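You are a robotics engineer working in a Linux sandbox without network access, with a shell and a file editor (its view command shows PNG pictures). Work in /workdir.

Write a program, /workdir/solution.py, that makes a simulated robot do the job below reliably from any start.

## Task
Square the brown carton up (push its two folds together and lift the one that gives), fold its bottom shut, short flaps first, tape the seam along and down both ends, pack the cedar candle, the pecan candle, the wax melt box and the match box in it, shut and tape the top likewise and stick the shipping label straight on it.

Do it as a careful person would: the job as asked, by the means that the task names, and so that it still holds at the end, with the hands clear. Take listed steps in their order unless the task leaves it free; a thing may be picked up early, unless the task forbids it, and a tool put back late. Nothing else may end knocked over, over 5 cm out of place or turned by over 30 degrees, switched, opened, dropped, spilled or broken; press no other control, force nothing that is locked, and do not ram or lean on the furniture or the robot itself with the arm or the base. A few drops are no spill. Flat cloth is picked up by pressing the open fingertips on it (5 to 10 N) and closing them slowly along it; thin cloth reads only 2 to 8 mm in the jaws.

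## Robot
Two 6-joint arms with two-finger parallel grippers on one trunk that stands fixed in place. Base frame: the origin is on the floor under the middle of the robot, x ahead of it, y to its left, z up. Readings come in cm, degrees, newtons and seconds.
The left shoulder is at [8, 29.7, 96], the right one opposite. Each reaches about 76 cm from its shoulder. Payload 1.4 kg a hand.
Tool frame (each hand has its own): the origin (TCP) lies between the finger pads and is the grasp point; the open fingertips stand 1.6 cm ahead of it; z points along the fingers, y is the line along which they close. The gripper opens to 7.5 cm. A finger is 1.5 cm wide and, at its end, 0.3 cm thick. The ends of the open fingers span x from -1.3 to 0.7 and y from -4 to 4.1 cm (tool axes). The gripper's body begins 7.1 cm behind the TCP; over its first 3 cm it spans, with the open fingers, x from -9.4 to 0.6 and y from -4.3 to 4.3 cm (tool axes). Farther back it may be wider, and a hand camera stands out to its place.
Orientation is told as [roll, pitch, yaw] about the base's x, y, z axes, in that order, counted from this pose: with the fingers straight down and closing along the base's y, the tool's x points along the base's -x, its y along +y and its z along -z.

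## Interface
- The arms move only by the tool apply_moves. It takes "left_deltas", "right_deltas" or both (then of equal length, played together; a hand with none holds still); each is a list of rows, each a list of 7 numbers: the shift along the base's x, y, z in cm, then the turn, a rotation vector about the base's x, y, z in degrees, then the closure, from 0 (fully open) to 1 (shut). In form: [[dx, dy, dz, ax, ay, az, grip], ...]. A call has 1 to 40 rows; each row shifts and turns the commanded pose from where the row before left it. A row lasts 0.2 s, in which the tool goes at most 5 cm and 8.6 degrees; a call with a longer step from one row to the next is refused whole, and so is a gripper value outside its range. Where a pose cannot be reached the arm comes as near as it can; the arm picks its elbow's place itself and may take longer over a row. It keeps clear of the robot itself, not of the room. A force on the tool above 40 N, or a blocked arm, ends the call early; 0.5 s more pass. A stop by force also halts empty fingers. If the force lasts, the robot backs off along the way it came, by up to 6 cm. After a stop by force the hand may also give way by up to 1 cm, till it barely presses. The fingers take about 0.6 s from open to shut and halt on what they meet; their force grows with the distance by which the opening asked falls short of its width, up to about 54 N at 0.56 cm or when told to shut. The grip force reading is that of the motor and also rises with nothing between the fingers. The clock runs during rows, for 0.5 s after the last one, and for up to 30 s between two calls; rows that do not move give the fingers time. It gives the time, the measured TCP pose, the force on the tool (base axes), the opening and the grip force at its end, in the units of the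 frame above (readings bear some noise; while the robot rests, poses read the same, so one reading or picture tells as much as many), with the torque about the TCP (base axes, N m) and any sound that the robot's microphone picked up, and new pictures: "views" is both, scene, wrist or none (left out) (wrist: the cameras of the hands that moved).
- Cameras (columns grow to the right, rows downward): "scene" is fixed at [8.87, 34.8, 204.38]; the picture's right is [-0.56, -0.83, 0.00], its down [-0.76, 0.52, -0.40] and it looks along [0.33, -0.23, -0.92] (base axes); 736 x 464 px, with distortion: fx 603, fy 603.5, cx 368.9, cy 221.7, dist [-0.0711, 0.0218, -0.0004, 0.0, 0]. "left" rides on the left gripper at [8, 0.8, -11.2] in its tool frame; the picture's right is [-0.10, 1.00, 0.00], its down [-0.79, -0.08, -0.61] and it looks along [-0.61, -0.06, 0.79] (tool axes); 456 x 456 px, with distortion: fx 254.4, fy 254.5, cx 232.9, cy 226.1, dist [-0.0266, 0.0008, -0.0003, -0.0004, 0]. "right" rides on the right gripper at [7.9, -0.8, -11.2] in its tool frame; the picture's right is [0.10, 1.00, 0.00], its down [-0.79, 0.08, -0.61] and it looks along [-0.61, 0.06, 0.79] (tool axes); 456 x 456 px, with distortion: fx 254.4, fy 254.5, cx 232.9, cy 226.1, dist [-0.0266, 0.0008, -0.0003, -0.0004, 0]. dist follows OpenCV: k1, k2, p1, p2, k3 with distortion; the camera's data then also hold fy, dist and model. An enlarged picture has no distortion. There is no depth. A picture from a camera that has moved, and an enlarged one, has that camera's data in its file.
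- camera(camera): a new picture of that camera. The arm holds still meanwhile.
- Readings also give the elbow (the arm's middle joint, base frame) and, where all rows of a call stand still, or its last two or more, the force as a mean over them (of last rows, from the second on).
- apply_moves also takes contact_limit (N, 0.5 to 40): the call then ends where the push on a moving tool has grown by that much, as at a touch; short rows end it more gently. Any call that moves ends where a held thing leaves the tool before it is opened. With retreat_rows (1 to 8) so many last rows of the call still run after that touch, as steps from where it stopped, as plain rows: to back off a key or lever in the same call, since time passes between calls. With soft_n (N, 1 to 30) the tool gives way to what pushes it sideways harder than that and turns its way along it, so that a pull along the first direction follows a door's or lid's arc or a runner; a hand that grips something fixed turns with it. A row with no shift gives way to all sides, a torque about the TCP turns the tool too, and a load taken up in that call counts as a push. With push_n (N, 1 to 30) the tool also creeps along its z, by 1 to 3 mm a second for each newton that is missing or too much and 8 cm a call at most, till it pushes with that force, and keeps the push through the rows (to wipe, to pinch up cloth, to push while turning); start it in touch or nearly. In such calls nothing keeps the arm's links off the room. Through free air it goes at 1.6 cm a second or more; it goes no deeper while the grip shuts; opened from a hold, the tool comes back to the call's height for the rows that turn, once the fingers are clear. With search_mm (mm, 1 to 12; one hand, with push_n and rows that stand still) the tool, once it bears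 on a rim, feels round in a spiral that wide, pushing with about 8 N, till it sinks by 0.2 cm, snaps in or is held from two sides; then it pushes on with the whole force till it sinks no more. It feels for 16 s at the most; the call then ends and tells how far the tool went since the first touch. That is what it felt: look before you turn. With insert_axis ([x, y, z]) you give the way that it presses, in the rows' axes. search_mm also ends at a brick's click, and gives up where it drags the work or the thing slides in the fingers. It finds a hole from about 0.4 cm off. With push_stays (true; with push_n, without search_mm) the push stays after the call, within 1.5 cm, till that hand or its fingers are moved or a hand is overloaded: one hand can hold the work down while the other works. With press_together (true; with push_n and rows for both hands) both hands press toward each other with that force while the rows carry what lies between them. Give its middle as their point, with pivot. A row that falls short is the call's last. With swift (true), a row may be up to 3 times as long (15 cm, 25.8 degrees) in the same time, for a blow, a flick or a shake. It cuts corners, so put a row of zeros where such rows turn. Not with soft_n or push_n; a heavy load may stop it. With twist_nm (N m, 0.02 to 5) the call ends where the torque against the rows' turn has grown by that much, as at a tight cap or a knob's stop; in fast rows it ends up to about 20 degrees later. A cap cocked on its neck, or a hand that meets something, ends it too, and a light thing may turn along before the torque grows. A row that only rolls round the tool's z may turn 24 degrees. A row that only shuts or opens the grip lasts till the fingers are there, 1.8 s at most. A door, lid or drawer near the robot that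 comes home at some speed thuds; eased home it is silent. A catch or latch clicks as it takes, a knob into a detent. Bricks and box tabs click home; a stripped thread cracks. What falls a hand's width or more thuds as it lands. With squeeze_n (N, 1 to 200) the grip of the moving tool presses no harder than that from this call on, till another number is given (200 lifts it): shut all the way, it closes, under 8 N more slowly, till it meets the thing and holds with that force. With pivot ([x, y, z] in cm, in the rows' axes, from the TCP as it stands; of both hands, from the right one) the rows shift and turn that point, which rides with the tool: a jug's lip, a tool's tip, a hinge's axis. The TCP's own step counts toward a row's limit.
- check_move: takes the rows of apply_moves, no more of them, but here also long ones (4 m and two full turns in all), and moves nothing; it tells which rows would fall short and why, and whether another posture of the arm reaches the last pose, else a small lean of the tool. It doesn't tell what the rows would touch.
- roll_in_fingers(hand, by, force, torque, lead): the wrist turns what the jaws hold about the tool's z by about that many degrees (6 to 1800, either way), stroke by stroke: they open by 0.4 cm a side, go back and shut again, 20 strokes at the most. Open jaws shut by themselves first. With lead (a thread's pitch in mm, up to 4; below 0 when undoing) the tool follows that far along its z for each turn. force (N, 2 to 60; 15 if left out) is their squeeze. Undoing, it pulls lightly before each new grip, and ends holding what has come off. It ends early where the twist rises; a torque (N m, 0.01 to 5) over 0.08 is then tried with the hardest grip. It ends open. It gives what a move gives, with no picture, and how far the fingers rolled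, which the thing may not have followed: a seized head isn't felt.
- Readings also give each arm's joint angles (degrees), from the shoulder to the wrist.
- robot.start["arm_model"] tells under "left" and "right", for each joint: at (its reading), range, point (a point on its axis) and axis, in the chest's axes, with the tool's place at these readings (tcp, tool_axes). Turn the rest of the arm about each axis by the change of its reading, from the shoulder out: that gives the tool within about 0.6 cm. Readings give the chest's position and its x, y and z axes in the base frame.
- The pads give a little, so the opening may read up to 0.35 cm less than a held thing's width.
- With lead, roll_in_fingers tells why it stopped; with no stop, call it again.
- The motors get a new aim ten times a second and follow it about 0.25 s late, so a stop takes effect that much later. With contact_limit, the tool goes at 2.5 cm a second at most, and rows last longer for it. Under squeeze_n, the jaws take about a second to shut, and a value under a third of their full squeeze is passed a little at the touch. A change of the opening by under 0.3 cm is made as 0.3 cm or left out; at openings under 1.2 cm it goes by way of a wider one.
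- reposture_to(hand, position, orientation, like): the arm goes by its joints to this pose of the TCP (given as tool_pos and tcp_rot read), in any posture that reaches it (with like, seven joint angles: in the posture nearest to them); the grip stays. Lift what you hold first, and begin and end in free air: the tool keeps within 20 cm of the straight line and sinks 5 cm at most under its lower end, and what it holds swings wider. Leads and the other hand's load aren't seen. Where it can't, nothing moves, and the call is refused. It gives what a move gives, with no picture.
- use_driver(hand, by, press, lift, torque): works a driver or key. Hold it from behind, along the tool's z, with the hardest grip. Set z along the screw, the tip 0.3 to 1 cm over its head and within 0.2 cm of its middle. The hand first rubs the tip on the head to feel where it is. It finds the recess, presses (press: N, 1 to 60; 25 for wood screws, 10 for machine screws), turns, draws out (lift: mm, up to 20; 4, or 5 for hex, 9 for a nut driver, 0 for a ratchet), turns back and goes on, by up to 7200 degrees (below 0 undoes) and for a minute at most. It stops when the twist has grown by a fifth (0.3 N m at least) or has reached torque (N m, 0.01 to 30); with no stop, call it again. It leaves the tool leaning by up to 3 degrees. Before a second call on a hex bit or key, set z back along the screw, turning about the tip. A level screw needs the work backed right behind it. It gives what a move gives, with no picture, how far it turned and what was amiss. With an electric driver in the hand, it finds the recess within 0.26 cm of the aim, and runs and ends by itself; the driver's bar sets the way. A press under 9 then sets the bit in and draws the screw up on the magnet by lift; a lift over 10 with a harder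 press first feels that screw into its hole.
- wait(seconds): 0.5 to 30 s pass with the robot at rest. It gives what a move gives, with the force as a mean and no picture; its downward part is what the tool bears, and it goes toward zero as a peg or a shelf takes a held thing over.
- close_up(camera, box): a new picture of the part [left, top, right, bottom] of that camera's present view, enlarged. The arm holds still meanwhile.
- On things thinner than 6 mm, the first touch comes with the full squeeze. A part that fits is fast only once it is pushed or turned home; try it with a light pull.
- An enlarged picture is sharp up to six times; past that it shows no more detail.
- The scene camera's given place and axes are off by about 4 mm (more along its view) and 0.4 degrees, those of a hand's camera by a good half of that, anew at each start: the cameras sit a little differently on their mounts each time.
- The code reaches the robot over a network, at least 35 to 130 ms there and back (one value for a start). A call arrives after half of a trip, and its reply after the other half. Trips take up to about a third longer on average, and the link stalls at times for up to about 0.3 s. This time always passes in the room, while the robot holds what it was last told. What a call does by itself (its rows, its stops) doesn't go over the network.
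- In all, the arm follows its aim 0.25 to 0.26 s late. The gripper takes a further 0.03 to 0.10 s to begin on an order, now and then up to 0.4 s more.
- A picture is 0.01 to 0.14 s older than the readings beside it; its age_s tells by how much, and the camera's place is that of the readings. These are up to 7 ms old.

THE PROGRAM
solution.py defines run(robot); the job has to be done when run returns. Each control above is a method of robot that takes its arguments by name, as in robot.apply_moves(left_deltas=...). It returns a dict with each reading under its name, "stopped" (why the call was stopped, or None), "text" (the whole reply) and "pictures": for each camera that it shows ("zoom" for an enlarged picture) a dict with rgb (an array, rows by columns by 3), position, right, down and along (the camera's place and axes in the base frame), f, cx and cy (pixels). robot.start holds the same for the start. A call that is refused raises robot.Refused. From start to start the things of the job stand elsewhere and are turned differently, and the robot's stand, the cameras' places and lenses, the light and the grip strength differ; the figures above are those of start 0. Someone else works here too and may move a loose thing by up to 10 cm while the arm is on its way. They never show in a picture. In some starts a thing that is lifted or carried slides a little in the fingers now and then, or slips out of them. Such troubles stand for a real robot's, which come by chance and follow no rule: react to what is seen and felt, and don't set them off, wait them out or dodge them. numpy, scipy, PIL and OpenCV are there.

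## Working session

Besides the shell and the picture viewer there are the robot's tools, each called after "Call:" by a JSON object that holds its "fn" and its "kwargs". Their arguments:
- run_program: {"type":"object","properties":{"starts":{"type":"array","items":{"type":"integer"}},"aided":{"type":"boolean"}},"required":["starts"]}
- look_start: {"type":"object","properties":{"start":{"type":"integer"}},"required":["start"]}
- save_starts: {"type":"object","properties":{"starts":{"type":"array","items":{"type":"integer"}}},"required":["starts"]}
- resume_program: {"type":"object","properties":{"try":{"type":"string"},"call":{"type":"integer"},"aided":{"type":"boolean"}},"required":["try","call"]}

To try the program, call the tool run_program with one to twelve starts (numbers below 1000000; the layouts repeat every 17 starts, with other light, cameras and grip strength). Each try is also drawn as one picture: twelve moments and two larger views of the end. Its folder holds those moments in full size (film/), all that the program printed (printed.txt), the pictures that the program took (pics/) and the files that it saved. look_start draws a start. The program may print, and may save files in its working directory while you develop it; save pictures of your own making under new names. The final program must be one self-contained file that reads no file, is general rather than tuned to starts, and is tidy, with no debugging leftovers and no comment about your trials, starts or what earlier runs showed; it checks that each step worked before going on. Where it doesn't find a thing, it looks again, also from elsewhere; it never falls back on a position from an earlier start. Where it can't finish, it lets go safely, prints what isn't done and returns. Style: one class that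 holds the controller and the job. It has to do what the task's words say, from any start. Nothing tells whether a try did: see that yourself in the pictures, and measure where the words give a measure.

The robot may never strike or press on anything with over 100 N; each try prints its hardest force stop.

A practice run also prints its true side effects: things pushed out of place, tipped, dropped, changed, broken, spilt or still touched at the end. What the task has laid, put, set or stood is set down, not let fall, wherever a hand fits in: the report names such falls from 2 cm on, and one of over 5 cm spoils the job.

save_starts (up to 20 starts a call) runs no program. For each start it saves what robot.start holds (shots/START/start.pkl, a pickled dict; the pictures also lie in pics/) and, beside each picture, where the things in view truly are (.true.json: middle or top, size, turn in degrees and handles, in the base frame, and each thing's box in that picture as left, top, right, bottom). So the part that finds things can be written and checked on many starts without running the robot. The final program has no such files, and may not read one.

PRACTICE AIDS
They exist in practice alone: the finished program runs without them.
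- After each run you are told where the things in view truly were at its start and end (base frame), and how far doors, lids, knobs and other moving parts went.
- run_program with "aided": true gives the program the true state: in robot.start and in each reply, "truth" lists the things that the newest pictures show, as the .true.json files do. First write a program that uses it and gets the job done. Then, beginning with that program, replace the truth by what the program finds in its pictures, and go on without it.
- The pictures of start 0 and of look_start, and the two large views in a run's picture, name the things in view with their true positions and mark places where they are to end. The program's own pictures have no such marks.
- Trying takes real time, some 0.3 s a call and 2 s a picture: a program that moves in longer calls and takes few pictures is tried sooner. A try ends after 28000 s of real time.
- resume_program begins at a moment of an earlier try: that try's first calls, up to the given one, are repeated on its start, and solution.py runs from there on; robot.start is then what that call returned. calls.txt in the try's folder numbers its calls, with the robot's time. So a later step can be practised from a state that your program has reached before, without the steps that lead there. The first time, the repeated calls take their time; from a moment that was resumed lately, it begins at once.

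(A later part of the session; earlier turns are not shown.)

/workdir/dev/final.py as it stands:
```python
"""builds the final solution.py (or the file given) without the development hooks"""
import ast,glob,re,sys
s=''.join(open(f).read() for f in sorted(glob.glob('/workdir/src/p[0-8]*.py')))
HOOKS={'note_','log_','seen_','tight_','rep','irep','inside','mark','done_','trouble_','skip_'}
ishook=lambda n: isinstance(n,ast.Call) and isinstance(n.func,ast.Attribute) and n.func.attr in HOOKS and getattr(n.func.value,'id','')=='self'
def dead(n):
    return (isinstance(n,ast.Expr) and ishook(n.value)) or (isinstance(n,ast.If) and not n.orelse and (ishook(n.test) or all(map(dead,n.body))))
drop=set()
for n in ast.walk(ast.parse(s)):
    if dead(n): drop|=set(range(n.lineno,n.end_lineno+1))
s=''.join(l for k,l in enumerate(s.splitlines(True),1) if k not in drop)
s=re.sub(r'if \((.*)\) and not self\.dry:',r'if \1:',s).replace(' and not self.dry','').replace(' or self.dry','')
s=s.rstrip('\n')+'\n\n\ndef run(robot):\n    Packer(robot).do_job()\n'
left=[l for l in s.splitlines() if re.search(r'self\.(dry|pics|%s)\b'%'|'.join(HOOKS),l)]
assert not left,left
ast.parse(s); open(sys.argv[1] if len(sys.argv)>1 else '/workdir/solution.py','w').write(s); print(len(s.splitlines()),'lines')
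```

```bash
cd /workdir && python3 dev/final.py && python3 dev/lint.py solution.py; wc solution.py; ls runs | tail -15
```

```text
2506 lines
unused in spot {'self'}
unused in best {'self'}
unused in fold_pose {'self'}
unused in pinch_pose {'self'}
unused in attempt {'self'}
undefined attrs set() unread set()
long lines 0 139
  2506  17774 140189 solution.py
100_start203
100_start205
100_start213
101_start204
101_start206
101_start207
101_start208
101_start209
101_start210
101_start211
101_start212
101_start214
101_start215
101_start217
101_start218
```

```bash
cd /workdir && wc runs/101_start204/log.txt && grep -an "" runs/101_start204/log.txt | head -120 | cut -c1-220
```

```text
  190  2513 14019 runs/101_start204/log.txt
1:#4 saw q0.96/1  err[0.4 0.1 -0.1]0,0 | w2 K[46.5 -0.1 76.7] x90
2:<calibration: [-3 -1 -2 -1 -1 0 0 1 -1 -5 -2 5 -27 10 -3 0 0 0 0 0 0 -8 0 -1 0 -2 -2 1 5 22 3 -22 0 0 2 0 0 0 12 3 -3 -5 0] 0.1 0.7 0.5 1.4 1.1 0.5 0.6 0.7 1.1 0.6 1.4 1.5 0.3> 
3:@s1=31 t56 <label: [51.0 -29.7 83.5]-0 11.8> <label: [51.1 -29.6 83.5]0 10.6> <gun: [47.8 46.6 78.9]-0 10.6> 
4:@s2=40 t75 edge 30.0 board [67.0 7.6] 25 bench [48 0] gun[0.2 -0.2]-0 mat[0.1 -0.2]0 wax[0.1 -0.3]-1 ced[0.1 -0.2] pec[0.1 -0.2] shi[0.2 -0.1]0 [39 59]
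5:<stances: [-3 10 -27 10 10] 0.5> #45 saw q0.85/3  err[0.0 0.0 0.0]-0,0 | 
6:<raised: [5] 0.0 -0.2> <met: [21 87] 35.3> <open the carton: [44.0 -3.1 76.0]-0 1.9> #57 saw q0.96/1  err[0.0 -0.1 -0.1]0,-0 | K[46.5 -2.3 76.7] x95
7:<stances: [-3 10 -27 30 10] 0.1> #62 saw q0.89/3  err[0.0 -0.2 -0.1]0,-0 | 
8:<raised: [-4] 0.0 0.0> <met: [34 82] 35.3> <open the carton: [44.0 -3.1 76.0]3 1.9> <45: [15] 32.5 10.2> #79 saw q0.62/1  err[0.1 -0.6 -3.1]1,17 | rb-5 w76 K[46.5 -12.2 86.7] x92 tilt[-0.28 0.96 -0.02]
9:#82 saw q0.61/1  err[1.8 -2.8 -4.3]0,-44 | w61 K[36.4 -17.3 82.7] x123
10:#83 saw q0.88/1  err[0.1 -0.1 0.0]0,0 | 
11:#84 saw q0.88/1  err[0.1 -0.1 0.0]0,0 | 
12:#85 saw q0.88/1  err[0.1 -0.1 0.0]0,0 | 
13:#90 saw q0.81/3  err[0.1 -0.2 0.0]0,-0 | K[36.3 -17.3 82.7]
14:<reach the folds: [41.5 8.1 76.0]8 0.3>   #91 STOP in row 39 (right hand): the force on the tool passed its limit at 42 N (the r 
15:  #92 STOP in row 11 (right hand): the force on the tool passed its limit at 44 N (the r 
16:#96 saw q0.83/3  err[0.0 0.1 -0.1]-0,0 | w13 K[39.2 2.6 78.1] x119
17:<stances: [3 0 -27 10 10] 0.4> #105 saw q0.68/3  err[0.1 -0.1 -0.6]0,-5 | w19 K[39.0 2.8 78.7]
18:<raised: [-13] -0.2 -0.2> <met: [61 416] 35.0> <open the carton: [44.0 0.9 76.0]15 2.0> <45: [15] 27.3 9.0> #126 saw q0.87/1  err[0.1 -0.1 -0.1]0,-0 | w54 K[43.7 -2.7 82.3] x109
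19:#131 saw q0.81/3  err[0.0 -0.2 -0.1]-0,-0 | 
20:<reach the folds: [43.5 6.1 76.0]-8 0.5> #138 saw q0.87/3  err[0.0 0.1 0.0]-0,0 | w17 K[43.3 0.7 78.5] x88
21:<stances: [-3 10 -27 10 10] 0.5> #146 saw q0.88/3  err[0.1 0.0 -0.1]0,-0 | w19 K[43.3 0.8 78.8]
22:<raised: [3] 0.0 -0.2> <met: [19 493] 34.8> <open the carton: [44.0 -3.1 76.0]-1 1.9> <45: [15] 29.0 10.6> #163 saw q0.91/1  err[0.0 -0.1 0.0]0,-0 | w65 K[44.4 -5.1 83.0] x95
23:<upright: [] -1.9> #169 saw q0.94/1  err[0.0 -0.1 0.0]0,-0 | w58 K[43.8 2.4 82.5] x89
24:#174 saw q0.86/3  err[0.0 -0.2 0.0]-0,0 | 
25:<reach the folds: [43.5 6.1 76.0]-8 0.6> #181 saw q0.82/3  err[0.1 0.0 0.0]-0,0 | w17 K[43.5 3.0 78.5] x85
26:<stances: [-3 10 -27 10 10] 0.5> #189 saw q0.83/3  err[0.1 -0.1 -0.1]-0,-0 | w19 K[43.5 3.1 78.8]
27:<raised: [5] 0.0 -0.2> <met: [28 500] 34.8> <open the carton: [44.0 -3.1 76.0]-2 1.9> <45: [15] 28.5 10.9> #206 saw q0.93/1  err[0.0 -0.1 0.0]0,-0 | w58 K[44.0 -5.8 82.5] x93
28:#211 saw q0.86/3  err[0.1 -0.2 0.0]-0,-0 | K[44.0 -5.7 82.5]
29:<reach the folds: [43.5 6.1 76.0]-8 0.5> #218 saw q0.81/3  err[0.1 0.0 0.0]0,0 | w17 K[43.4 1.9 78.5] x83
30:<stances: [-3 20 -27 10 10] 0.4> #226 saw q0.85/3  err[0.0 0.0 -0.1]-0,-0 | w19 K[43.4 1.9 78.8]
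31:<raised: [-3] 0.1 -0.2> <met: [23 507] 34.8> <open the carton: [44.0 -3.1 76.0]-3 1.9> <45: [15] 28.6 11.2> #243 saw q0.94/1  err[0.0 -0.1 -0.1]-0,-0 | w60 K[44.2 -5.4 82.7] x89
32:#248 saw q0.88/3  err[0.1 -0.2 -0.1]0,-0 | 
33:<reach the folds: [43.5 6.1 76.0]-8 0.5> #255 saw q0.75/3  err[0.0 0.0 0.0]-0,0 | w18 K[43.6 2.6 78.6] x80
34:<stances: [-3 30 -27 10 10] 0.2> #263 saw q0.81/3  err[0.0 0.0 0.0]-0,0 | w19 K[43.6 2.6 78.8]
35:<raised: [4] 0.2 -0.2> <met: [2 521] 34.9> <open the carton: [44.0 -3.1 76.0]-5 1.9> <45: [15] 31.2 11.8> #280 saw q0.64/1  err[0.1 -0.6 -2.9]0,16 | rb-5 w72 K[44.9 -8.3 86.5] x84 tilt[-0.27 0.96 -0.02]
36:#283 saw q0.66/1  err[0.4 -3.5 -4.5]-1,-47 | w62 K[41.6 -13.5 82.8] x103
37:#284 saw q0.87/1  err[0.0 -0.1 0.0]-0,0 | 
38:#285 saw q0.87/1  err[0.0 -0.1 0.0]-0,0 | 
39:#286 saw q0.87/1  err[0.1 -0.1 0.0]-0,0 | 
40:#291 saw q0.80/3  err[0.0 -0.2 0.0]-0,0 | 
41:<reach the folds: [43.5 6.1 76.0]-8 0.4>   #292 STOP in row 39 (right hand): the force on the tool passed its limit at 44 N (the r 
42:  #293 STOP in row 10 (right hand): the force on the tool passed its limit at 44 N (the r 
43:#297 saw q0.89/3  err[0.0 0.1 0.1]-0,1 | w12 K[44.1 -0.2 77.9] x90
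44:<stances: [-3 10 -27 10 10] 0.5> #306 saw q0.62/3  err[0.1 -0.2 -0.7]0,-5 | w19 K[44.1 0.0 78.8]
45:<raised: [3] 0.0 -0.2> <met: [22 366] 34.9> <open the carton: [44.0 -3.1 76.0]0 1.9> <45: [15] 27.9 10.4> #323 saw q0.90/1  err[0.0 -0.1 0.0]-0,-0 | w55 K[43.6 -6.2 82.3] x94
46:
47:attempt>square_up>open_carton
48:
49:@e1=323 t609 Could not square the carton up: the carton does not open.
50:#327 saw q0.92/1  err[0.0 -0.2 0.0]0,-0 | K[43.6 -6.1 82.3]
51:#332 saw q0.83/3  err[0.0 -0.1 0.0]-0,0 | K[43.6 -6.2 82.3]
52:<reach the folds: [43.5 6.1 76.0]-8 0.5> #339 saw q0.80/3  err[0.1 0.1 0.0]-0,1 | w16 K[43.1 1.9 78.5] x84
53:<stances: [-3 10 -27 10 10] 0.5> #347 saw q0.78/3  err[0.1 -0.1 -0.1]-0,-0 | w19 K[43.2 2.1 78.8]
54:<raised: [2] 0.0 -0.2> <met: [34 504] 34.9> <open the carton: [44.0 -3.1 76.0]-3 1.9> <45: [15] 28.1 10.9> #366 saw q0.92/1  err[0.1 -0.1 -0.1]0,-0 | w60 K[43.8 -5.8 82.6] x92
55:#371 saw q0.87/3  err[0.1 -0.2 0.0]0,-0 | 
56:<reach the folds: [43.5 6.1 76.0]-8 0.5> #378 saw q0.76/3  err[0.0 0.0 0.0]0,0 | w16 K[43.7 2.1 78.4] x81
57:<stances: [-3 30 -27 10 10] 0.2> #386 saw q0.80/3  err[0.0 0.0 -0.1]-0,-0 | w19 K[43.7 2.2 78.7]
58:<raised: [8] 0.2 -0.2> <met: [0 494] 34.8> <open the carton: [44.0 -3.1 76.0]-5 1.9> <45: [15] 29.3 10.5> #403 saw q0.90/1  err[0.0 -0.1 -0.1]0,-0 | w67 K[45.5 -5.4 83.1] x86
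59:<upright: [] -2.3> #409 saw q0.92/1  err[0.0 -0.1 0.0]0,-0 | w57 K[45.8 2.1 82.5] x82
60:#414 saw q0.86/3  err[0.0 -0.2 0.0]0,-0 | 
61:<reach the folds: [43.5 6.1 76.0]-8 0.6> #421 saw q0.79/3  err[0.1 0.0 0.0]-0,0 | w16 K[43.9 2.9 78.4] x80
62:<stances: [-3 30 -27 10 10] -0.1> #429 saw q0.81/3  err[0.1 -0.1 -0.2]0,-1 | w19 K[44.0 3.0 78.8]
63:<raised: [1] 0.7 -0.2> <met: [-35 480] 34.9> <open the carton: [44.0 -3.1 76.0]-5 1.9> <45: [15] 28.1 10.8> #446 saw q0.90/1  err[0.0 -0.1 -0.1]-0,-1 | w68 K[44.0 -4.8 83.1] x86
64:<upright: [] -0.2> #454 saw q0.94/1  err[0.0 -0.1 0.0]0,0 | w89 K[44.1 -2.7 83.6]
65:
66:@s3=454 t864 <work on the carton: [43.0 -4.0 88.4]36 2.7> <hold: [0.0 -2.8 -3.0]-1 2.0> <pinch: [40 30 30 40 30 30] > #458 saw q0.92/1  err[0.0 -0.1 0.0]0,0 | 
67:<skew: [] -3.4> #469 saw q0.89/1  err[0.1 -0.1 0.0]0,0 | w95 K[44.5 -3.5 88.4] x66
68:<draw the carton square: [] 1.3> #475 saw q0.78/3  err[0.1 -0.2 0.0]0,1 | 
69:#483 saw q0.77/3  err[0.1 -0.1 0.0]-0,0 | w89 K[43.2 -3.6 88.4] x38
70:<fold left left: [-4 150 5 20 0] 0.6 0.6> #489 saw q0.71/1  err[0.0 -0.1 0.1]-0,-0 | 
71:<flap: [52 6] 6.2 4.9> #498 saw q0.74/1 lb52 err[0.1 -0.1 0.1]-0,0 | lb51 w88 K[43.3 -3.8 88.4]
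72:<crease left: [3 14 -35 180] 0.4 -37.6> #503 saw q0.66/2 lb52 err[0.1 -0.2 0.0]-1,0 | 
73:#511 saw q0.74/2  err[0.1 -0.2 0.1]-1,0 | lb96 w87 K[43.8 -3.2 88.4] x33
74:<fold right right: [0 0 5 12 0] 0.7 1.1> #515 saw q0.76/1  err[0.1 -0.1 0.1]-0,-0 | K[43.9 -3.2 88.4]
75:<flap: [55 9] 5.5 5.0> #524 saw q0.80/1 rb55 err[0.1 -0.2 0.1]-0,0 | lb87 rb56 K[43.4 -3.5 88.4]
76:<crease right: [-4 0 12 0] 0.0 1.3> #527 saw q0.76/1 rb55 err[0.1 -0.2 0.1]-1,0 | K[43.4 -3.4 88.4]
77:#534 saw q0.71/1  err[0.1 -0.2 0.1]-1,0 | lb85 rb83 K[41.8 -3.7 88.4] x38
78:<fold front left: [0 0 5 12 0] 1.1 0.3> #538 saw q0.77/1  err[0.1 -0.2 0.0]-1,0 | K[41.8 -3.8 88.4]
79:<flap: [46 45] 5.6 5.5> #547 saw q0.75/1 fb46 err[0.0 -0.1 0.0]-0,0 | fb50 lb88 rb86 w88 K[41.2 -3.5 88.4] x36
80:<fold back right: [-6 300 5 5 0] -1.3 0.1> #552 saw q0.78/1 fb46 err[0.0 -0.1 0.0]-0,0 | 
81:<flap: [50 49] 5.3 5.3> #561 saw q0.72/1 fb46 bb50 err[0.1 0.0 0.1]0,-0 | bb49 fb48 lb87 rb87 w90 K[41.1 -3.5 88.4] x39
82:
83:@s4=561 t1086 <work on the carton: [43.0 -4.0 88.4]36 2.7> <lay the gun down: [32.0 52.6 78.9]-43 2.0> <gun: [48.1 46.7 78.9]-0 8.4> <grip: [-1 -4 0] 7.2> <gun: [31.2 52.8 78.9]-44 11.1> <hold: [4] 4.0> #585 saw q0.70
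84:<hold: [4] 4.0> #590 saw q0.73/1  err[0.1 0.0 0.1]-0,0 | bb90 fb90 lb90 rb90 K[41.0 -3.4 88.4]
85:<grip: [0 0 0] 8.2>   #594 NOTE heard rip
86:  #595 NOTE heard rip
87:  #596 NOTE heard rip
88:<: [] 0.5 0.0>   #601 NOTE heard rip
89:  #602 NOTE heard rip
90:  #604 NOTE heard snap
91:#611 saw q0.66/1  err[0.1 -0.1 0.1]0,0 | K[40.9 -3.5 88.4]
92:<tape: [] 1.0> <hold: [44] 2.4> #615 saw q0.68/1  err[0.1 -0.1 0.1]0,1 | 
93:<hold: [44] 2.4> #619 saw q0.64/1  err[0.1 0.0 0.0]0,0 | 
94:<grip: [0 4 0] 8.3>   #624 NOTE heard rip
95:  #625 NOTE heard rip
96:  #626 NOTE heard rip
97:  #629 NOTE heard rip
98:  #631 NOTE heard rip
99:  #633 NOTE heard rip, rip, rip
100:  #634 NOTE heard rip
101:  #635 NOTE heard rip
102:  #636 NOTE heard rip
103:<: [] 0.5 0.1>   #641 NOTE heard rip
104:  #644 NOTE heard snap
105:#652 saw q0.86/1  err[0.0 -0.1 0.0]0,0 | K[38.8 -3.0 88.4] x49
106:<tape: [] 1.0> <wall: [] 1.0> <grip: [0 0 0] 9.0> 
107:@s5=663 t1293 <work on the carton: [47.0 -4.0 81.3]41 2.4> <pack the carton: [47.0 -3.0 81.3]50 1.7> <hold: [0.0 4.0 2.1]-1 2.0> <pinch: [40 45 45 40 15 15] > #669 saw q0.85/1  err[0.0 -0.1 0.0]0,0 | 
108:<skew: [] -2.5> #680 saw q0.76/1  err[0.0 -0.1 0.0]0,0 | K[42.8 -3.0 83.6] x52
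109:<hold: [0.0 -2.8 3.0]-1 0.6> <pinch: [32 60 60 40 15 15] > #685 saw q0.75/1  err[0.1 -0.1 0.0]0,0 | fb90
110:<skew: [] 0.9> #696 saw q0.84/1  err[0.0 0.0 0.0]-0,-0 | K[46.9 -3.0 81.2] x53
111:<slid: [0.2 0.0 1.1]0 9.0> #708 saw q0.79/1  err[0.1 -0.1 0.1]-0,-0 | bb90 K[46.8 -3.0 81.2]
112:#720 saw q0.74/2  err[0.2 -0.1 0.0]0,0 | fb90
113:#721 mat[4.9 0.2]-3=[4.9 0.2 -3.4]t0
114:#723 saw q0.81/1  err[0.1 -0.1 0.1]0,0 | K[46.9 -3.0 81.2]
115:#737 saw q0.79/1  err[0.1 -0.1 0.1]-0,-0 | K[45.2 -1.3 81.2] x63
116:#738 mat[5.1 1.6]-12=[5.2 1.7 -3.4]t0
117:#741 saw q0.74/2  err[0.2 -0.1 0.1]0,0 | 
118:#756 saw q0.79/2  err[0.1 -0.2 0.1]-0,-0 | K[44.5 -0.8 81.2] x65
119:#757 mat[5.5 2.4]-15=[5.5 2.3 -3.4]t0
120:
```

Call:
{"fn": "run_program", "kwargs": {"starts": [219,220,221,222,223,224,225,226,227,228,229,230]}}

```text
start 219: the program ran to its end; ended at 1508 s after 747 calls; force stops 0; side effects: none; picture: runs/102_start219/film.png
truly, at the start (base frame, cm): brown carton middle [42.7, 1.0, 76.2], turned -66.0 degrees; cedar candle middle [41.2, 21.8, 78.3], turned 88.0 degrees; brown carton inside top [38.6, -0.8, 83.6], turned -66.0 degrees; pecan candle middle [49.2, 30.6, 78.3], turned 88.0 degrees; wax melt box middle [41.2, 30.8, 77.8], turned 88.0 degrees; match box middle [49.2, 21.5, 77.5], turned 88.0 degrees; shipping label middle [46.9, -34.2, 83.5], turned -81.0 degrees; brown carton left bottom flap middle [33.7, 0.6, 76.8], turned to 0.0 degrees (shut 90.0, open 0.0); brown carton front bottom flap middle [34.7, -2.6, 76.2], turned to 0.0 degrees (shut 90.0, open 0.0); brown carton back bottom flap middle [40.5, -15.8, 77.1], turned to 0.0 degrees (shut 90.0, open 0.0); brown carton left wall middle [41.4, 4.0, 76.8],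 turned to 2.0 degrees (shut 90.0, open 0.0); brown carton back wall middle [48.6, -12.3, 77.1], turned to 178.0 degrees (shut 90.0, open 0.0); teal t-shirt middle [44.1, 63.9, 79.1], its own corners (two of the hem, then the upper outer ends) [[40.9, 62.8, 76.9], [43.5, 62.2, 76.1], [49.9, 55.3, 76.1], [41.4, 73.9, 76.2]], the middle of its top edge [48.4, 65.6, 76.2], 21% lying open; brown carton left top flap middle [49.0, 7.3, 76.8], turned to 0.0 degrees (shut 90.0, open 0.0); brown carton front top flap middle [50.7, 4.5, 76.2], turned to 0.0 degrees (shut 90.0, open 0.0); red tape gun middle [51.3, 44.6, 78.9], turned 2.0 degrees
truly, at the end (base frame, cm): brown carton middle [48.5, -7.4, 81.2], turned -147.0 degrees; shipping label middle [42.9, 1.0, 86.5], turned -56.0 degrees; label feeder middle [49.4, -33.8, 79.7], turned -81.0 degrees; order tray middle [45.3, 26.2, 76.6], turned 89.0 degrees; red tape gun middle [49.9, 44.0, 78.9], turned 3.0 degrees; brown carton right wall middle [35.5, -6.9, 81.2], turned to 90.4 degrees (shut 90.0, open 0.0); brown carton right top flap middle [38.6, -5.0, 85.9], turned to 89.9 degrees (shut 90.0, open 0.0); teal t-shirt middle [44.1, 64.0, 79.0], its own corners (two of the hem, then the upper outer ends) [[40.9, 62.8, 76.9], [43.5, 62.2, 76.1], [50.0, 55.4, 76.1], [41.4, 73.9, 76.2]], the middle of its top edge [48.4, 65.6, 76.2], 21% lying open; brown carton back wall middle [40.5, 5.1, 81.2], turned to 89.6 degrees (shut 90.0, open 0.0); brown carton back top flap middle [42.5, 2.0, 86.3], turned to 90.3 degrees (shut 90.0, open 0.0); brown carton front top flap middle [46.5, -4.3, 86.3], turned to 90.2 degrees (shut 90.0, open 0.0); brown carton left top flap middle [50.3, 2.7, 85.9], turned to 89.9 degrees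 (shut 90.0, open 0.0)
truly, parts that move: brown carton left bottom flap turns from 90 (shut) to 0 (open) degrees: 0 at the start, -0.5 to 156.7 on the way, 89.7 at the end; brown carton front bottom flap turns from 90 (shut) to 0 (open) degrees: 0 at the start, 0 to 90.4 on the way, 90 at the end; brown carton back bottom flap turns from 90 (shut) to 0 (open) degrees: 0 at the start, -0.7 to 90.4 on the way, 90 at the end; brown carton left wall turns from 90 (shut) to 0 (open) degrees: 2 at the start, 2 to 135 on the way, 90.4 at the end; brown carton back wall turns from 90 (shut) to 0 (open) degrees: 178 at the start, 45 to 178 on the way, 89.6 at the end; brown carton left top flap turns from 90 (shut) to 0 (open) degrees: 0 at the start, 0 to 161.3 on the way, 89.9 at the end; brown carton front top flap turns from 90 (shut) to 0 (open) degrees: 0 at the start, -4.3 to 90.5 on the way, 90.2 at the end; brown carton back top flap turns from 90 (shut) to 0 (open) degrees: 0 at the start, -0.8 to 90.5 on the way, 90.3 at the end
The carton is packed, taped and labelled.

start 220: the program ran to its end; ended at 1569 s after 760 calls; force stops 0; side effects: none; picture: runs/102_start220/film.png
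truly, at the start (base frame, cm): brown carton middle [46.5, 17.2, 76.2], turned -90.0 degrees; cedar candle middle [57.5, 44.5, 78.3], turned -90.0 degrees; brown carton inside top [42.0, 17.2, 83.6], turned -90.0 degrees; pecan candle middle [49.7, 35.5, 78.3], turned -90.0 degrees; wax melt box middle [57.7, 35.5, 77.8], turned -90.0 degrees; match box middle [49.5, 44.6, 77.5], turned -90.0 degrees; shipping label middle [50.9, -19.5, 83.5], turned -90.0 degrees; brown carton back bottom flap middle [37.7, 2.7, 77.1], turned to 0.0 degrees (shut 90.0, open 0.0); brown carton left bottom flap middle [38.1, 20.5, 76.8], turned to 0.0 degrees (shut 90.0, open 0.0); brown carton back wall middle [46.5, 2.7, 77.1], turned to 178.0 degrees (shut 90.0, open 0.0); brown carton front bottom flap middle [37.7, 17.2, 76.2], turned to 0.0 degrees (shut 90.0, open 0.0); brown carton left wall middle [46.5, 20.5, 76.8], turned to 2.0 degrees (shut 90.0, open 0.0); order tray middle [53.5, 40.0, 76.6], turned -90.0 degrees; brown carton back top flap middle [55.3, 2.7, 77.1], turned to 0.0 degrees (shut 90.0, open 0.0); brown carton left top flap middle [54.9, 20.5, 76.8], turned to 0.0 degrees (shut 90.0, open 0.0); red tape gun middle [50.0, 58.5, 78.9], turned 0.0 degrees
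truly, at the end (base frame, cm): brown carton middle [49.0, -6.6, 81.2], turned -138.0 degrees; shipping label middle [42.1, 0.9, 86.5], turned -47.0 degrees; brown carton right wall middle [36.0, -8.3, 81.2], turned to 89.6 degrees (shut 90.0, open 0.0); brown carton right top flap middle [38.8, -5.8, 85.8], turned to 91.9 degrees (shut 90.0, open 0.0); order tray middle [53.5, 40.0, 76.6], turned -90.0 degrees; label feeder middle [53.5, -19.5, 79.7], turned -90.0 degrees; red tape gun middle [50.1, 58.5, 78.9], turned 1.0 degrees; brown carton back wall middle [38.9, 4.3, 81.2], turned to 90.4 degrees (shut 90.0, open 0.0); brown carton front top flap middle [46.5, -3.9, 86.3], turned to 90.4 degrees (shut 90.0, open 0.0); brown carton back top flap middle [41.4, 1.6, 86.3], turned to 90.4 degrees (shut 90.0, open 0.0); blunt pencil middle [57.5, -55.1, 76.4], turned -91.0 degrees; brown carton left top flap middle [49.1, 3.6, 85.8], turned to 91.5 degrees (shut 90.0, open 0.0); blunt pencil middle [59.7, -55.1, 76.4], turned -90.0 degrees
truly, parts that move: brown carton back bottom flap turns from 90 (shut) to 0 (open) degrees: 0 at the start, -0.7 to 90.5 on the way, 90 at the end; brown carton left bottom flap turns from 90 (shut) to 0 (open) degrees: 0 at the start, 0 to 172 on the way, 89.7 at the end; brown carton back wall turns from 90 (shut) to 0 (open) degrees: 178 at the start, 45 to 178 on the way, 90.4 at the end; brown carton front bottom flap turns from 90 (shut) to 0 (open) degrees: 0 at the start, 0 to 90.5 on the way, 90 at the end; brown carton left wall turns from 90 (shut) to 0 (open) degrees: 2 at the start, 2 to 135 on the way, 89.6 at the end; brown carton back top flap turns from 90 (shut) to 0 (open) degrees: 0 at the start, -1.2 to 90.7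 on the way, 90.4 at the end; brown carton left top flap turns from 90 (shut) to 0 (open) degrees: 0 at the start, -1.2 to 161.4 on the way, 91.5 at the end; brown carton front top flap turns from 90 (shut) to 0 (open) degrees: 0 at the start, -3 to 90.7 on the way, 90.4 at the end
The carton is packed, taped and labelled.

start 221: the program ran to its end; ended at 1497 s after 728 calls; force stops 0; side effects: none; picture: runs/102_start221/film.png
truly, at the start (base frame, cm): brown carton middle [46.5, 7.2, 76.2], turned -90.0 degrees; cedar candle middle [57.5, 34.5, 78.3], turned -90.0 degrees; brown carton inside top [42.0, 7.2, 83.6], turned -90.0 degrees; pecan candle middle [49.7, 25.5, 78.3], turned -90.0 degrees; wax melt box middle [57.7, 25.5, 77.8], turned -90.0 degrees; match box middle [49.5, 34.6, 77.5], turned -90.0 degrees; shipping label middle [50.9, -29.5, 83.5], turned -90.0 degrees; brown carton back bottom flap middle [37.7, -7.3, 77.1], turned to 0.0 degrees (shut 90.0, open 0.0); brown carton front bottom flap middle [37.7, 7.2, 76.2], turned to 0.0 degrees (shut 90.0, open 0.0); brown carton back wall middle [46.5, -7.3, 77.1], turned to 178.0 degrees (shut 90.0, open 0.0); brown carton left bottom flap middle [38.1, 10.5, 76.8], turned to 0.0 degrees (shut 90.0, open 0.0); order tray middle [53.5, 30.0, 76.6], turned -90.0 degrees; brown carton left wall middle [46.5, 10.5, 76.8], turned to 2.0 degrees (shut 90.0, open 0.0); brown carton back top flap middle [55.3, -7.3, 77.1], turned to 0.0 degrees (shut 90.0, open 0.0); red tape gun middle [50.0, 48.5, 78.9], turned 0.0 degrees; brown carton left top flap middle [54.9, 10.5, 76.8], turned to 0.0 degrees (shut 90.0, open 0.0)
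truly, at the end (base frame, cm): brown carton middle [50.3, -6.6, 81.2], turned -141.0 degrees; shipping label middle [43.7, 1.1, 86.5], turned -50.0 degrees; red tape gun middle [47.9, 47.8, 78.9], turned 0.0 degrees; label feeder middle [53.5, -29.5, 79.7], turned -90.0 degrees; order tray middle [53.5, 30.0, 76.6], turned -90.0 degrees; brown carton right wall middle [37.2, -7.8, 81.2], turned to 88.8 degrees (shut 90.0, open 0.0); brown carton right top flap middle [40.1, -5.4, 85.9], turned to 89.9 degrees (shut 90.0, open 0.0); brown carton back wall middle [40.7, 4.7, 81.2], turned to 91.2 degrees (shut 90.0, open 0.0); brown carton back top flap middle [43.0, 1.8, 86.3], turned to 90.2 degrees (shut 90.0, open 0.0); teal t-shirt middle [44.1, 68.9, 79.1], its own corners (two of the hem, then the upper outer ends) [[40.9, 67.8, 76.9], [43.5, 67.1, 76.1], [49.9, 60.3, 76.1], [41.4, 78.9, 76.2]], the middle of its top edge [48.5, 70.6, 76.2], 21% lying open; brown carton front top flap middle [48.0, -3.8, 86.3], turned to 90.2 degrees (shut 90.0, open 0.0); brown carton right bottom flap middle [40.1, -5.4, 76.5], turned to 89.7 degrees (shut 90.0, open 0.0); brown carton left top flap middle [51.0, 3.4, 85.9], turned to 89.9 degrees (shut 90.0, open 0.0)
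truly, parts that move: brown carton back bottom flap turns from 90 (shut) to 0 (open) degrees: 0 at the start, -0.7 to 90.4 on the way, 90 at the end; brown carton front bottom flap turns from 90 (shut) to 0 (open) degrees: 0 at the start, 0 to 90.5 on the way, 90 at the end; brown carton back wall turns from 90 (shut) to 0 (open) degrees: 178 at the start, 45 to 178 on the way, 91.2 at the end; brown carton left bottom flap turns from 90 (shut) to 0 (open) degrees: 0 at the start, 0 to 172 on the way, 89.7 at the end; brown carton left wall turns from 90 (shut) to 0 (open) degrees: 2 at the start, 2 to 135 on the way, 88.8 at the end; brown carton back top flap turns from 90 (shut) to 0 (open) degrees: 0 at the start, -0.9 to 90.4 on the way, 90.2 at the end; brown carton left top flap turns from 90 (shut) to 0 (open) degrees: 0 at the start, -0.5 to 161.7 on the way, 89.9 at the end; brown carton front top flap turns from 90 (shut) to 0 (open) degrees: 0 at the start, -3.1 to 90.4 on the way, 90.2 at the end
The carton is packed, taped and labelled.

start 222: the program ran to its end; ended at 1478 s after 740 calls; force stops 0; side effects: none; picture: runs/102_start222/film.png
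truly, at the start (base frame, cm): brown carton middle [36.5, 2.2, 76.2], turned -90.0 degrees; cedar candle middle [47.5, 29.5, 78.3], turned -90.0 degrees; brown carton inside top [32.0, 2.2, 83.6], turned -90.0 degrees; pecan candle middle [39.7, 20.5, 78.3], turned -90.0 degrees; wax melt box middle [47.7, 20.5, 77.8], turned -90.0 degrees; match box middle [39.5, 29.6, 77.5], turned -90.0 degrees; shipping label middle [40.9, -34.5, 83.5], turned -90.0 degrees; brown carton back bottom flap middle [27.7, -12.3, 77.1], turned to 0.0 degrees (shut 90.0, open 0.0); brown carton front bottom flap middle [27.7, 2.2, 76.2], turned to 0.0 degrees (shut 90.0, open 0.0); brown carton back wall middle [36.5, -12.3, 77.1], turned to 178.0 degrees (shut 90.0, open 0.0); brown carton left bottom flap middle [28.1, 5.5, 76.8], turned to 0.0 degrees (shut 90.0, open 0.0); brown carton left wall middle [36.5, 5.5, 76.8], turned to 2.0 degrees (shut 90.0, open 0.0); brown carton back top flap middle [45.3, -12.3, 77.1], turned to 0.0 degrees (shut 90.0, open 0.0); teal t-shirt middle [34.1, 63.9, 79.1], its own corners (two of the hem, then the upper outer ends) [[30.9, 62.8, 76.9], [33.5, 62.2, 76.1], [39.9, 55.3, 76.1], [31.4, 73.9, 76.2]], the middle of its top edge [38.4, 65.6, 76.2], 21% lying open; brown carton front top flap middle [45.3, 2.2, 76.2], turned to 0.0 degrees (shut 90.0, open 0.0); brown carton left top flap middle [44.9, 5.5, 76.8], turned to 0.0 degrees (shut 90.0, open 0.0)
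truly, at the end (base frame, cm): brown carton middle [45.3, -6.5, 81.2], turned -146.0 degrees; shipping label middle [39.0, 1.6, 86.5], turned -55.0 degrees; red tape gun middle [38.6, 43.4, 78.9], turned 0.0 degrees; label feeder middle [43.5, -34.5, 79.7], turned -90.0 degrees; order tray middle [43.5, 25.0, 76.6], turned -90.0 degrees; teal t-shirt middle [34.1, 63.9, 79.1], its own corners (two of the hem, then the upper outer ends) [[30.9, 62.8, 76.9], [33.5, 62.2, 76.1], [39.9, 55.3, 76.1], [31.4, 73.9, 76.2]], the middle of its top edge [38.4, 65.6, 76.2], 21% lying open; brown carton right wall middle [32.2, -6.3, 81.2], turned to 89.0 degrees (shut 90.0, open 0.0); brown carton right top flap middle [35.2, -4.2, 85.9], turned to 89.9 degrees (shut 90.0, open 0.0); brown carton back wall middle [36.8, 5.7, 81.2], turned to 91.0 degrees (shut 90.0, open 0.0); brown carton back top flap middle [38.9, 2.7, 86.3], turned to 90.3 degrees (shut 90.0, open 0.0); brown carton front top flap middle [43.2, -3.4, 86.3], turned to 90.3 degrees (shut 90.0, open 0.0); folded booklet middle [56.0, 53.0, 76.1], turned 5.0 degrees; brown carton right bottom flap middle [35.2, -4.2, 76.5], turned to 89.7 degrees (shut 90.0, open 0.0); brown carton left top flap middle [46.9, 3.5, 85.9], turned to 89.9 degrees (shut 90.0, open 0.0); rubber stamp middle [65.0, -37.0, 79.9], turned -90.0 degrees; brown carton left wall middle [49.9, 5.6, 81.2], turned to 89.0 degrees (shut 90.0, open 0.0)
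truly, parts that move: brown carton back bottom flap turns from 90 (shut) to 0 (open) degrees: 0 at the start, -1.2 to 90.5 on the way, 90 at the end; brown carton front bottom flap turns from 90 (shut) to 0 (open) degrees: 0 at the start, 0 to 90.5 on the way, 90 at the end; brown carton back wall turns from 90 (shut) to 0 (open) degrees: 178 at the start, 45 to 178 on the way, 91 at the end; brown carton left bottom flap turns from 90 (shut) to 0 (open) degrees: 0 at the start, 0 to 172 on the way, 89.7 at the end; brown carton left wall turns from 90 (shut) to 0 (open) degrees: 2 at the start, 2 to 135 on the way, 89 at the end; brown carton back top flap turns from 90 (shut) to 0 (open) degrees: 0 at the start, -0.4 to 90.5 on the way, 90.3 at the end; brown carton front top flap turns from 90 (shut) to 0 (open) degrees: 0 at the start, -4.4 to 90.4 on the way, 90.3 at the end; brown carton left top flap turns from 90 (shut) to 0 (open) degrees: 0 at the start, -1.4 to 161.7 on the way, 89.9 at the end
The carton is packed, taped and labelled.

start 223: the program ran to its end; ended at 1749 s after 855 calls; force stops 0; side effects: none; picture: runs/102_start223/film.png
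truly, at the start (base frame, cm): cedar candle middle [63.1, 30.2, 78.3], turned -89.0 degrees; brown carton inside top [47.7, 4.1, 83.6], turned -102.0 degrees; pecan candle middle [55.4, 21.1, 78.3], turned -89.0 degrees; wax melt box middle [63.4, 21.2, 77.8], turned -89.0 degrees; match box middle [55.1, 30.2, 77.5], turned -89.0 degrees; shipping label middle [54.4, -29.1, 83.5], turned -95.0 degrees; brown carton back bottom flap middle [40.6, -9.3, 77.1], turned to 0.0 degrees (shut 90.0, open 0.0); brown carton left bottom flap middle [44.5, 8.0, 76.8], turned to 0.0 degrees (shut 90.0, open 0.0); brown carton front bottom flap middle [43.5, 4.9, 76.2], turned to 0.0 degrees (shut 90.0, open 0.0); brown carton back wall middle [49.2, -11.0, 77.1], turned to 178.0 degrees (shut 90.0, open 0.0); brown carton left wall middle [52.7, 6.3, 76.8], turned to 2.0 degrees (shut 90.0, open 0.0); order tray middle [59.1, 25.7, 76.6], turned -89.0 degrees; red tape gun middle [53.8, 44.3, 78.9], turned 1.0 degrees; brown carton back top flap middle [57.7, -12.8, 77.1], turned to 0.0 degrees (shut 90.0, open 0.0); brown carton left top flap middle [60.9, 4.7, 76.8], turned to 0.0 degrees (shut 90.0, open 0.0); brown carton front top flap middle [60.7, 1.4, 76.2], turned to 0.0 degrees (shut 90.0, open 0.0)
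truly, at the end (base frame, cm): brown carton middle [50.0, -7.0, 81.2], turned -144.0 degrees; shipping label middle [44.0, 0.9, 86.5], turned -53.0 degrees; red tape gun middle [52.2, 43.8, 78.9], turned 1.0 degrees; brown carton right wall middle [36.9, -7.4, 81.2], turned to 88.8 degrees (shut 90.0, open 0.0); label feeder middle [57.0, -29.4, 79.7], turned -95.0 degrees; brown carton right top flap middle [39.8, -5.2, 85.9], turned to 89.9 degrees (shut 90.0, open 0.0); brown carton back wall middle [41.0, 4.8, 81.2], turned to 91.2 degrees (shut 90.0, open 0.0); teal t-shirt middle [49.0, 64.0, 79.0], its own corners (two of the hem, then the upper outer ends) [[45.9, 62.8, 76.8], [48.5, 62.1, 76.1], [54.9, 55.3, 76.1], [46.4, 73.9, 76.2]], the middle of its top edge [53.5, 65.6, 76.2], 21% lying open; brown carton back top flap middle [43.2, 1.8, 86.3], turned to 90.2 degrees (shut 90.0, open 0.0); brown carton front top flap middle [47.8, -4.0, 86.3], turned to 90.2 degrees (shut 90.0, open 0.0); order tray middle [59.2, 25.6, 76.6], turned -89.0 degrees; brown carton left top flap middle [51.2, 3.0, 85.9], turned to 89.9 degrees (shut 90.0, open 0.0)
truly, parts that move: brown carton back bottom flap turns from 90 (shut) to 0 (open) degrees: 0 at the start, -1.2 to 90.4 on the way, 90 at the end; brown carton left bottom flap turns from 90 (shut) to 0 (open) degrees: 0 at the start, -0.6 to 172 on the way, 89.7 at the end; brown carton front bottom flap turns from 90 (shut) to 0 (open) degrees: 0 at the start, 0 to 90.5 on the way, 90 at the end; brown carton back wall turns from 90 (shut) to 0 (open) degrees: 178 at the start, 45 to 178 on the way, 91.2 at the end; brown carton left wall turns from 90 (shut) to 0 (open) degrees: 2 at the start, 2 to 135 on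 the way, 88.8 at the end; brown carton back top flap turns from 90 (shut) to 0 (open) degrees: 0 at the start, -4.8 to 90.4 on the way, 90.2 at the end; brown carton left top flap turns from 90 (shut) to 0 (open) degrees: 0 at the start, -0.4 to 161.6 on the way, 89.9 at the end; brown carton front top flap turns from 90 (shut) to 0 (open) degrees: 0 at the start, -5.8 to 90.4 on the way, 90.2 at the end
The carton is packed, taped and labelled.

start 224: the program ran to its end; ended at 1913 s after 950 calls; force stops 0; side effects: none; picture: runs/102_start224/film.png
truly, at the start (base frame, cm): cedar candle middle [62.6, 40.3, 78.3], turned -90.0 degrees; brown carton inside top [42.9, 11.1, 83.6], turned -95.0 degrees; pecan candle middle [54.7, 31.4, 78.3], turned -90.0 degrees; wax melt box middle [62.7, 31.3, 77.8], turned -90.0 degrees; match box middle [54.6, 40.5, 77.5], turned -90.0 degrees; shipping label middle [53.7, -23.6, 83.5], turned -103.0 degrees; brown carton back bottom flap middle [37.3, -3.0, 77.1], turned to 0.0 degrees (shut 90.0, open 0.0); brown carton back wall middle [46.1, -3.8, 77.1], turned to 178.0 degrees (shut 90.0, open 0.0); brown carton front bottom flap middle [38.6, 11.4, 76.2], turned to 0.0 degrees (shut 90.0, open 0.0); brown carton left bottom flap middle [39.3, 14.7, 76.8], turned to 0.0 degrees (shut 90.0, open 0.0); brown carton back top flap middle [54.8, -4.5, 77.1], turned to 0.0 degrees (shut 90.0, open 0.0); brown carton left wall middle [47.6, 13.9, 76.8], turned to 2.0 degrees (shut 90.0, open 0.0); brown carton front top flap middle [56.1, 9.9, 76.2], turned to 0.0 degrees (shut 90.0, open 0.0); label feeder middle [56.2, -24.1, 79.7], turned -103.0 degrees; brown carton left top flap middle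 [56.0, 13.2, 76.8], turned to 0.0 degrees (shut 90.0, open 0.0); teal t-shirt middle [49.1, 73.9, 79.1], its own corners (two of the hem, then the upper outer ends) [[45.9, 72.8, 76.9], [48.5, 72.1, 76.1], [54.9, 65.3, 76.1], [46.4, 83.9, 76.2]], the middle of its top edge [53.5, 75.6, 76.2], 21% lying open
truly, at the end (base frame, cm): brown carton middle [48.8, -7.8, 81.2], turned -147.0 degrees; shipping label middle [42.9, 0.5, 86.5], turned -56.0 degrees; brown carton right wall middle [35.7, -7.5, 81.2], turned to 88.5 degrees (shut 90.0, open 0.0); brown carton right top flap middle [38.7, -5.4, 85.9], turned to 89.9 degrees (shut 90.0, open 0.0); label feeder middle [56.2, -24.1, 79.7], turned -103.0 degrees; brown carton back wall middle [40.4, 4.5, 81.2], turned to 91.5 degrees (shut 90.0, open 0.0); order tray middle [59.6, 37.6, 76.6], turned -94.0 degrees; brown carton front top flap middle [46.8, -4.7, 86.3], turned to 90.2 degrees (shut 90.0, open 0.0); brown carton back top flap middle [42.4, 1.4, 86.3], turned to 90.2 degrees (shut 90.0, open 0.0); red tape gun middle [55.8, 54.7, 78.9], turned -6.0 degrees; brown carton left top flap middle [50.5, 2.1, 85.9], turned to 89.9 degrees (shut 90.0, open 0.0)
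truly, parts that move: brown carton back bottom flap turns from 90 (shut) to 0 (open) degrees: 0 at the start, -4.5 to 90.4 on the way, 90 at the end; brown carton back wall turns from 90 (shut) to 0 (open) degrees: 178 at the start, 45 to 178 on the way, 91.5 at the end; brown carton front bottom flap turns from 90 (shut) to 0 (open) degrees: 0 at the start, -5.7 to 90.4 on the way, 90 at the end; brown carton left bottom flap turns from 90 (shut) to 0 (open) degrees: 0 at the start, -11.4 to 172 on the way, 89.7 at the end; brown carton back top flap turns from 90 (shut) to 0 (open) degrees: 0 at the start, -1.2 to 90.4 on the way, 90.2 at the end; brown carton left wall turns from 90 (shut) to 0 (open) degrees: 2 at the start, 2 to 135 on the way, 88.5 at the end; brown carton front top flap turns from 90 (shut) to 0 (open) degrees: 0 at the start, -1.8 to 90.4 on the way, 90.2 at the end; brown carton left top flap turns from 90 (shut) to 0 (open) degrees: 0 at the start, -0.4 to 161.6 on the way, 89.9 at the end
Could not square the carton up: the carton does not open.
The carton is packed, taped and labelled.

start 225: the program ran to its end; ended at 1615 s after 782 calls; force stops 0; side effects: none; picture: runs/102_start225/film.png
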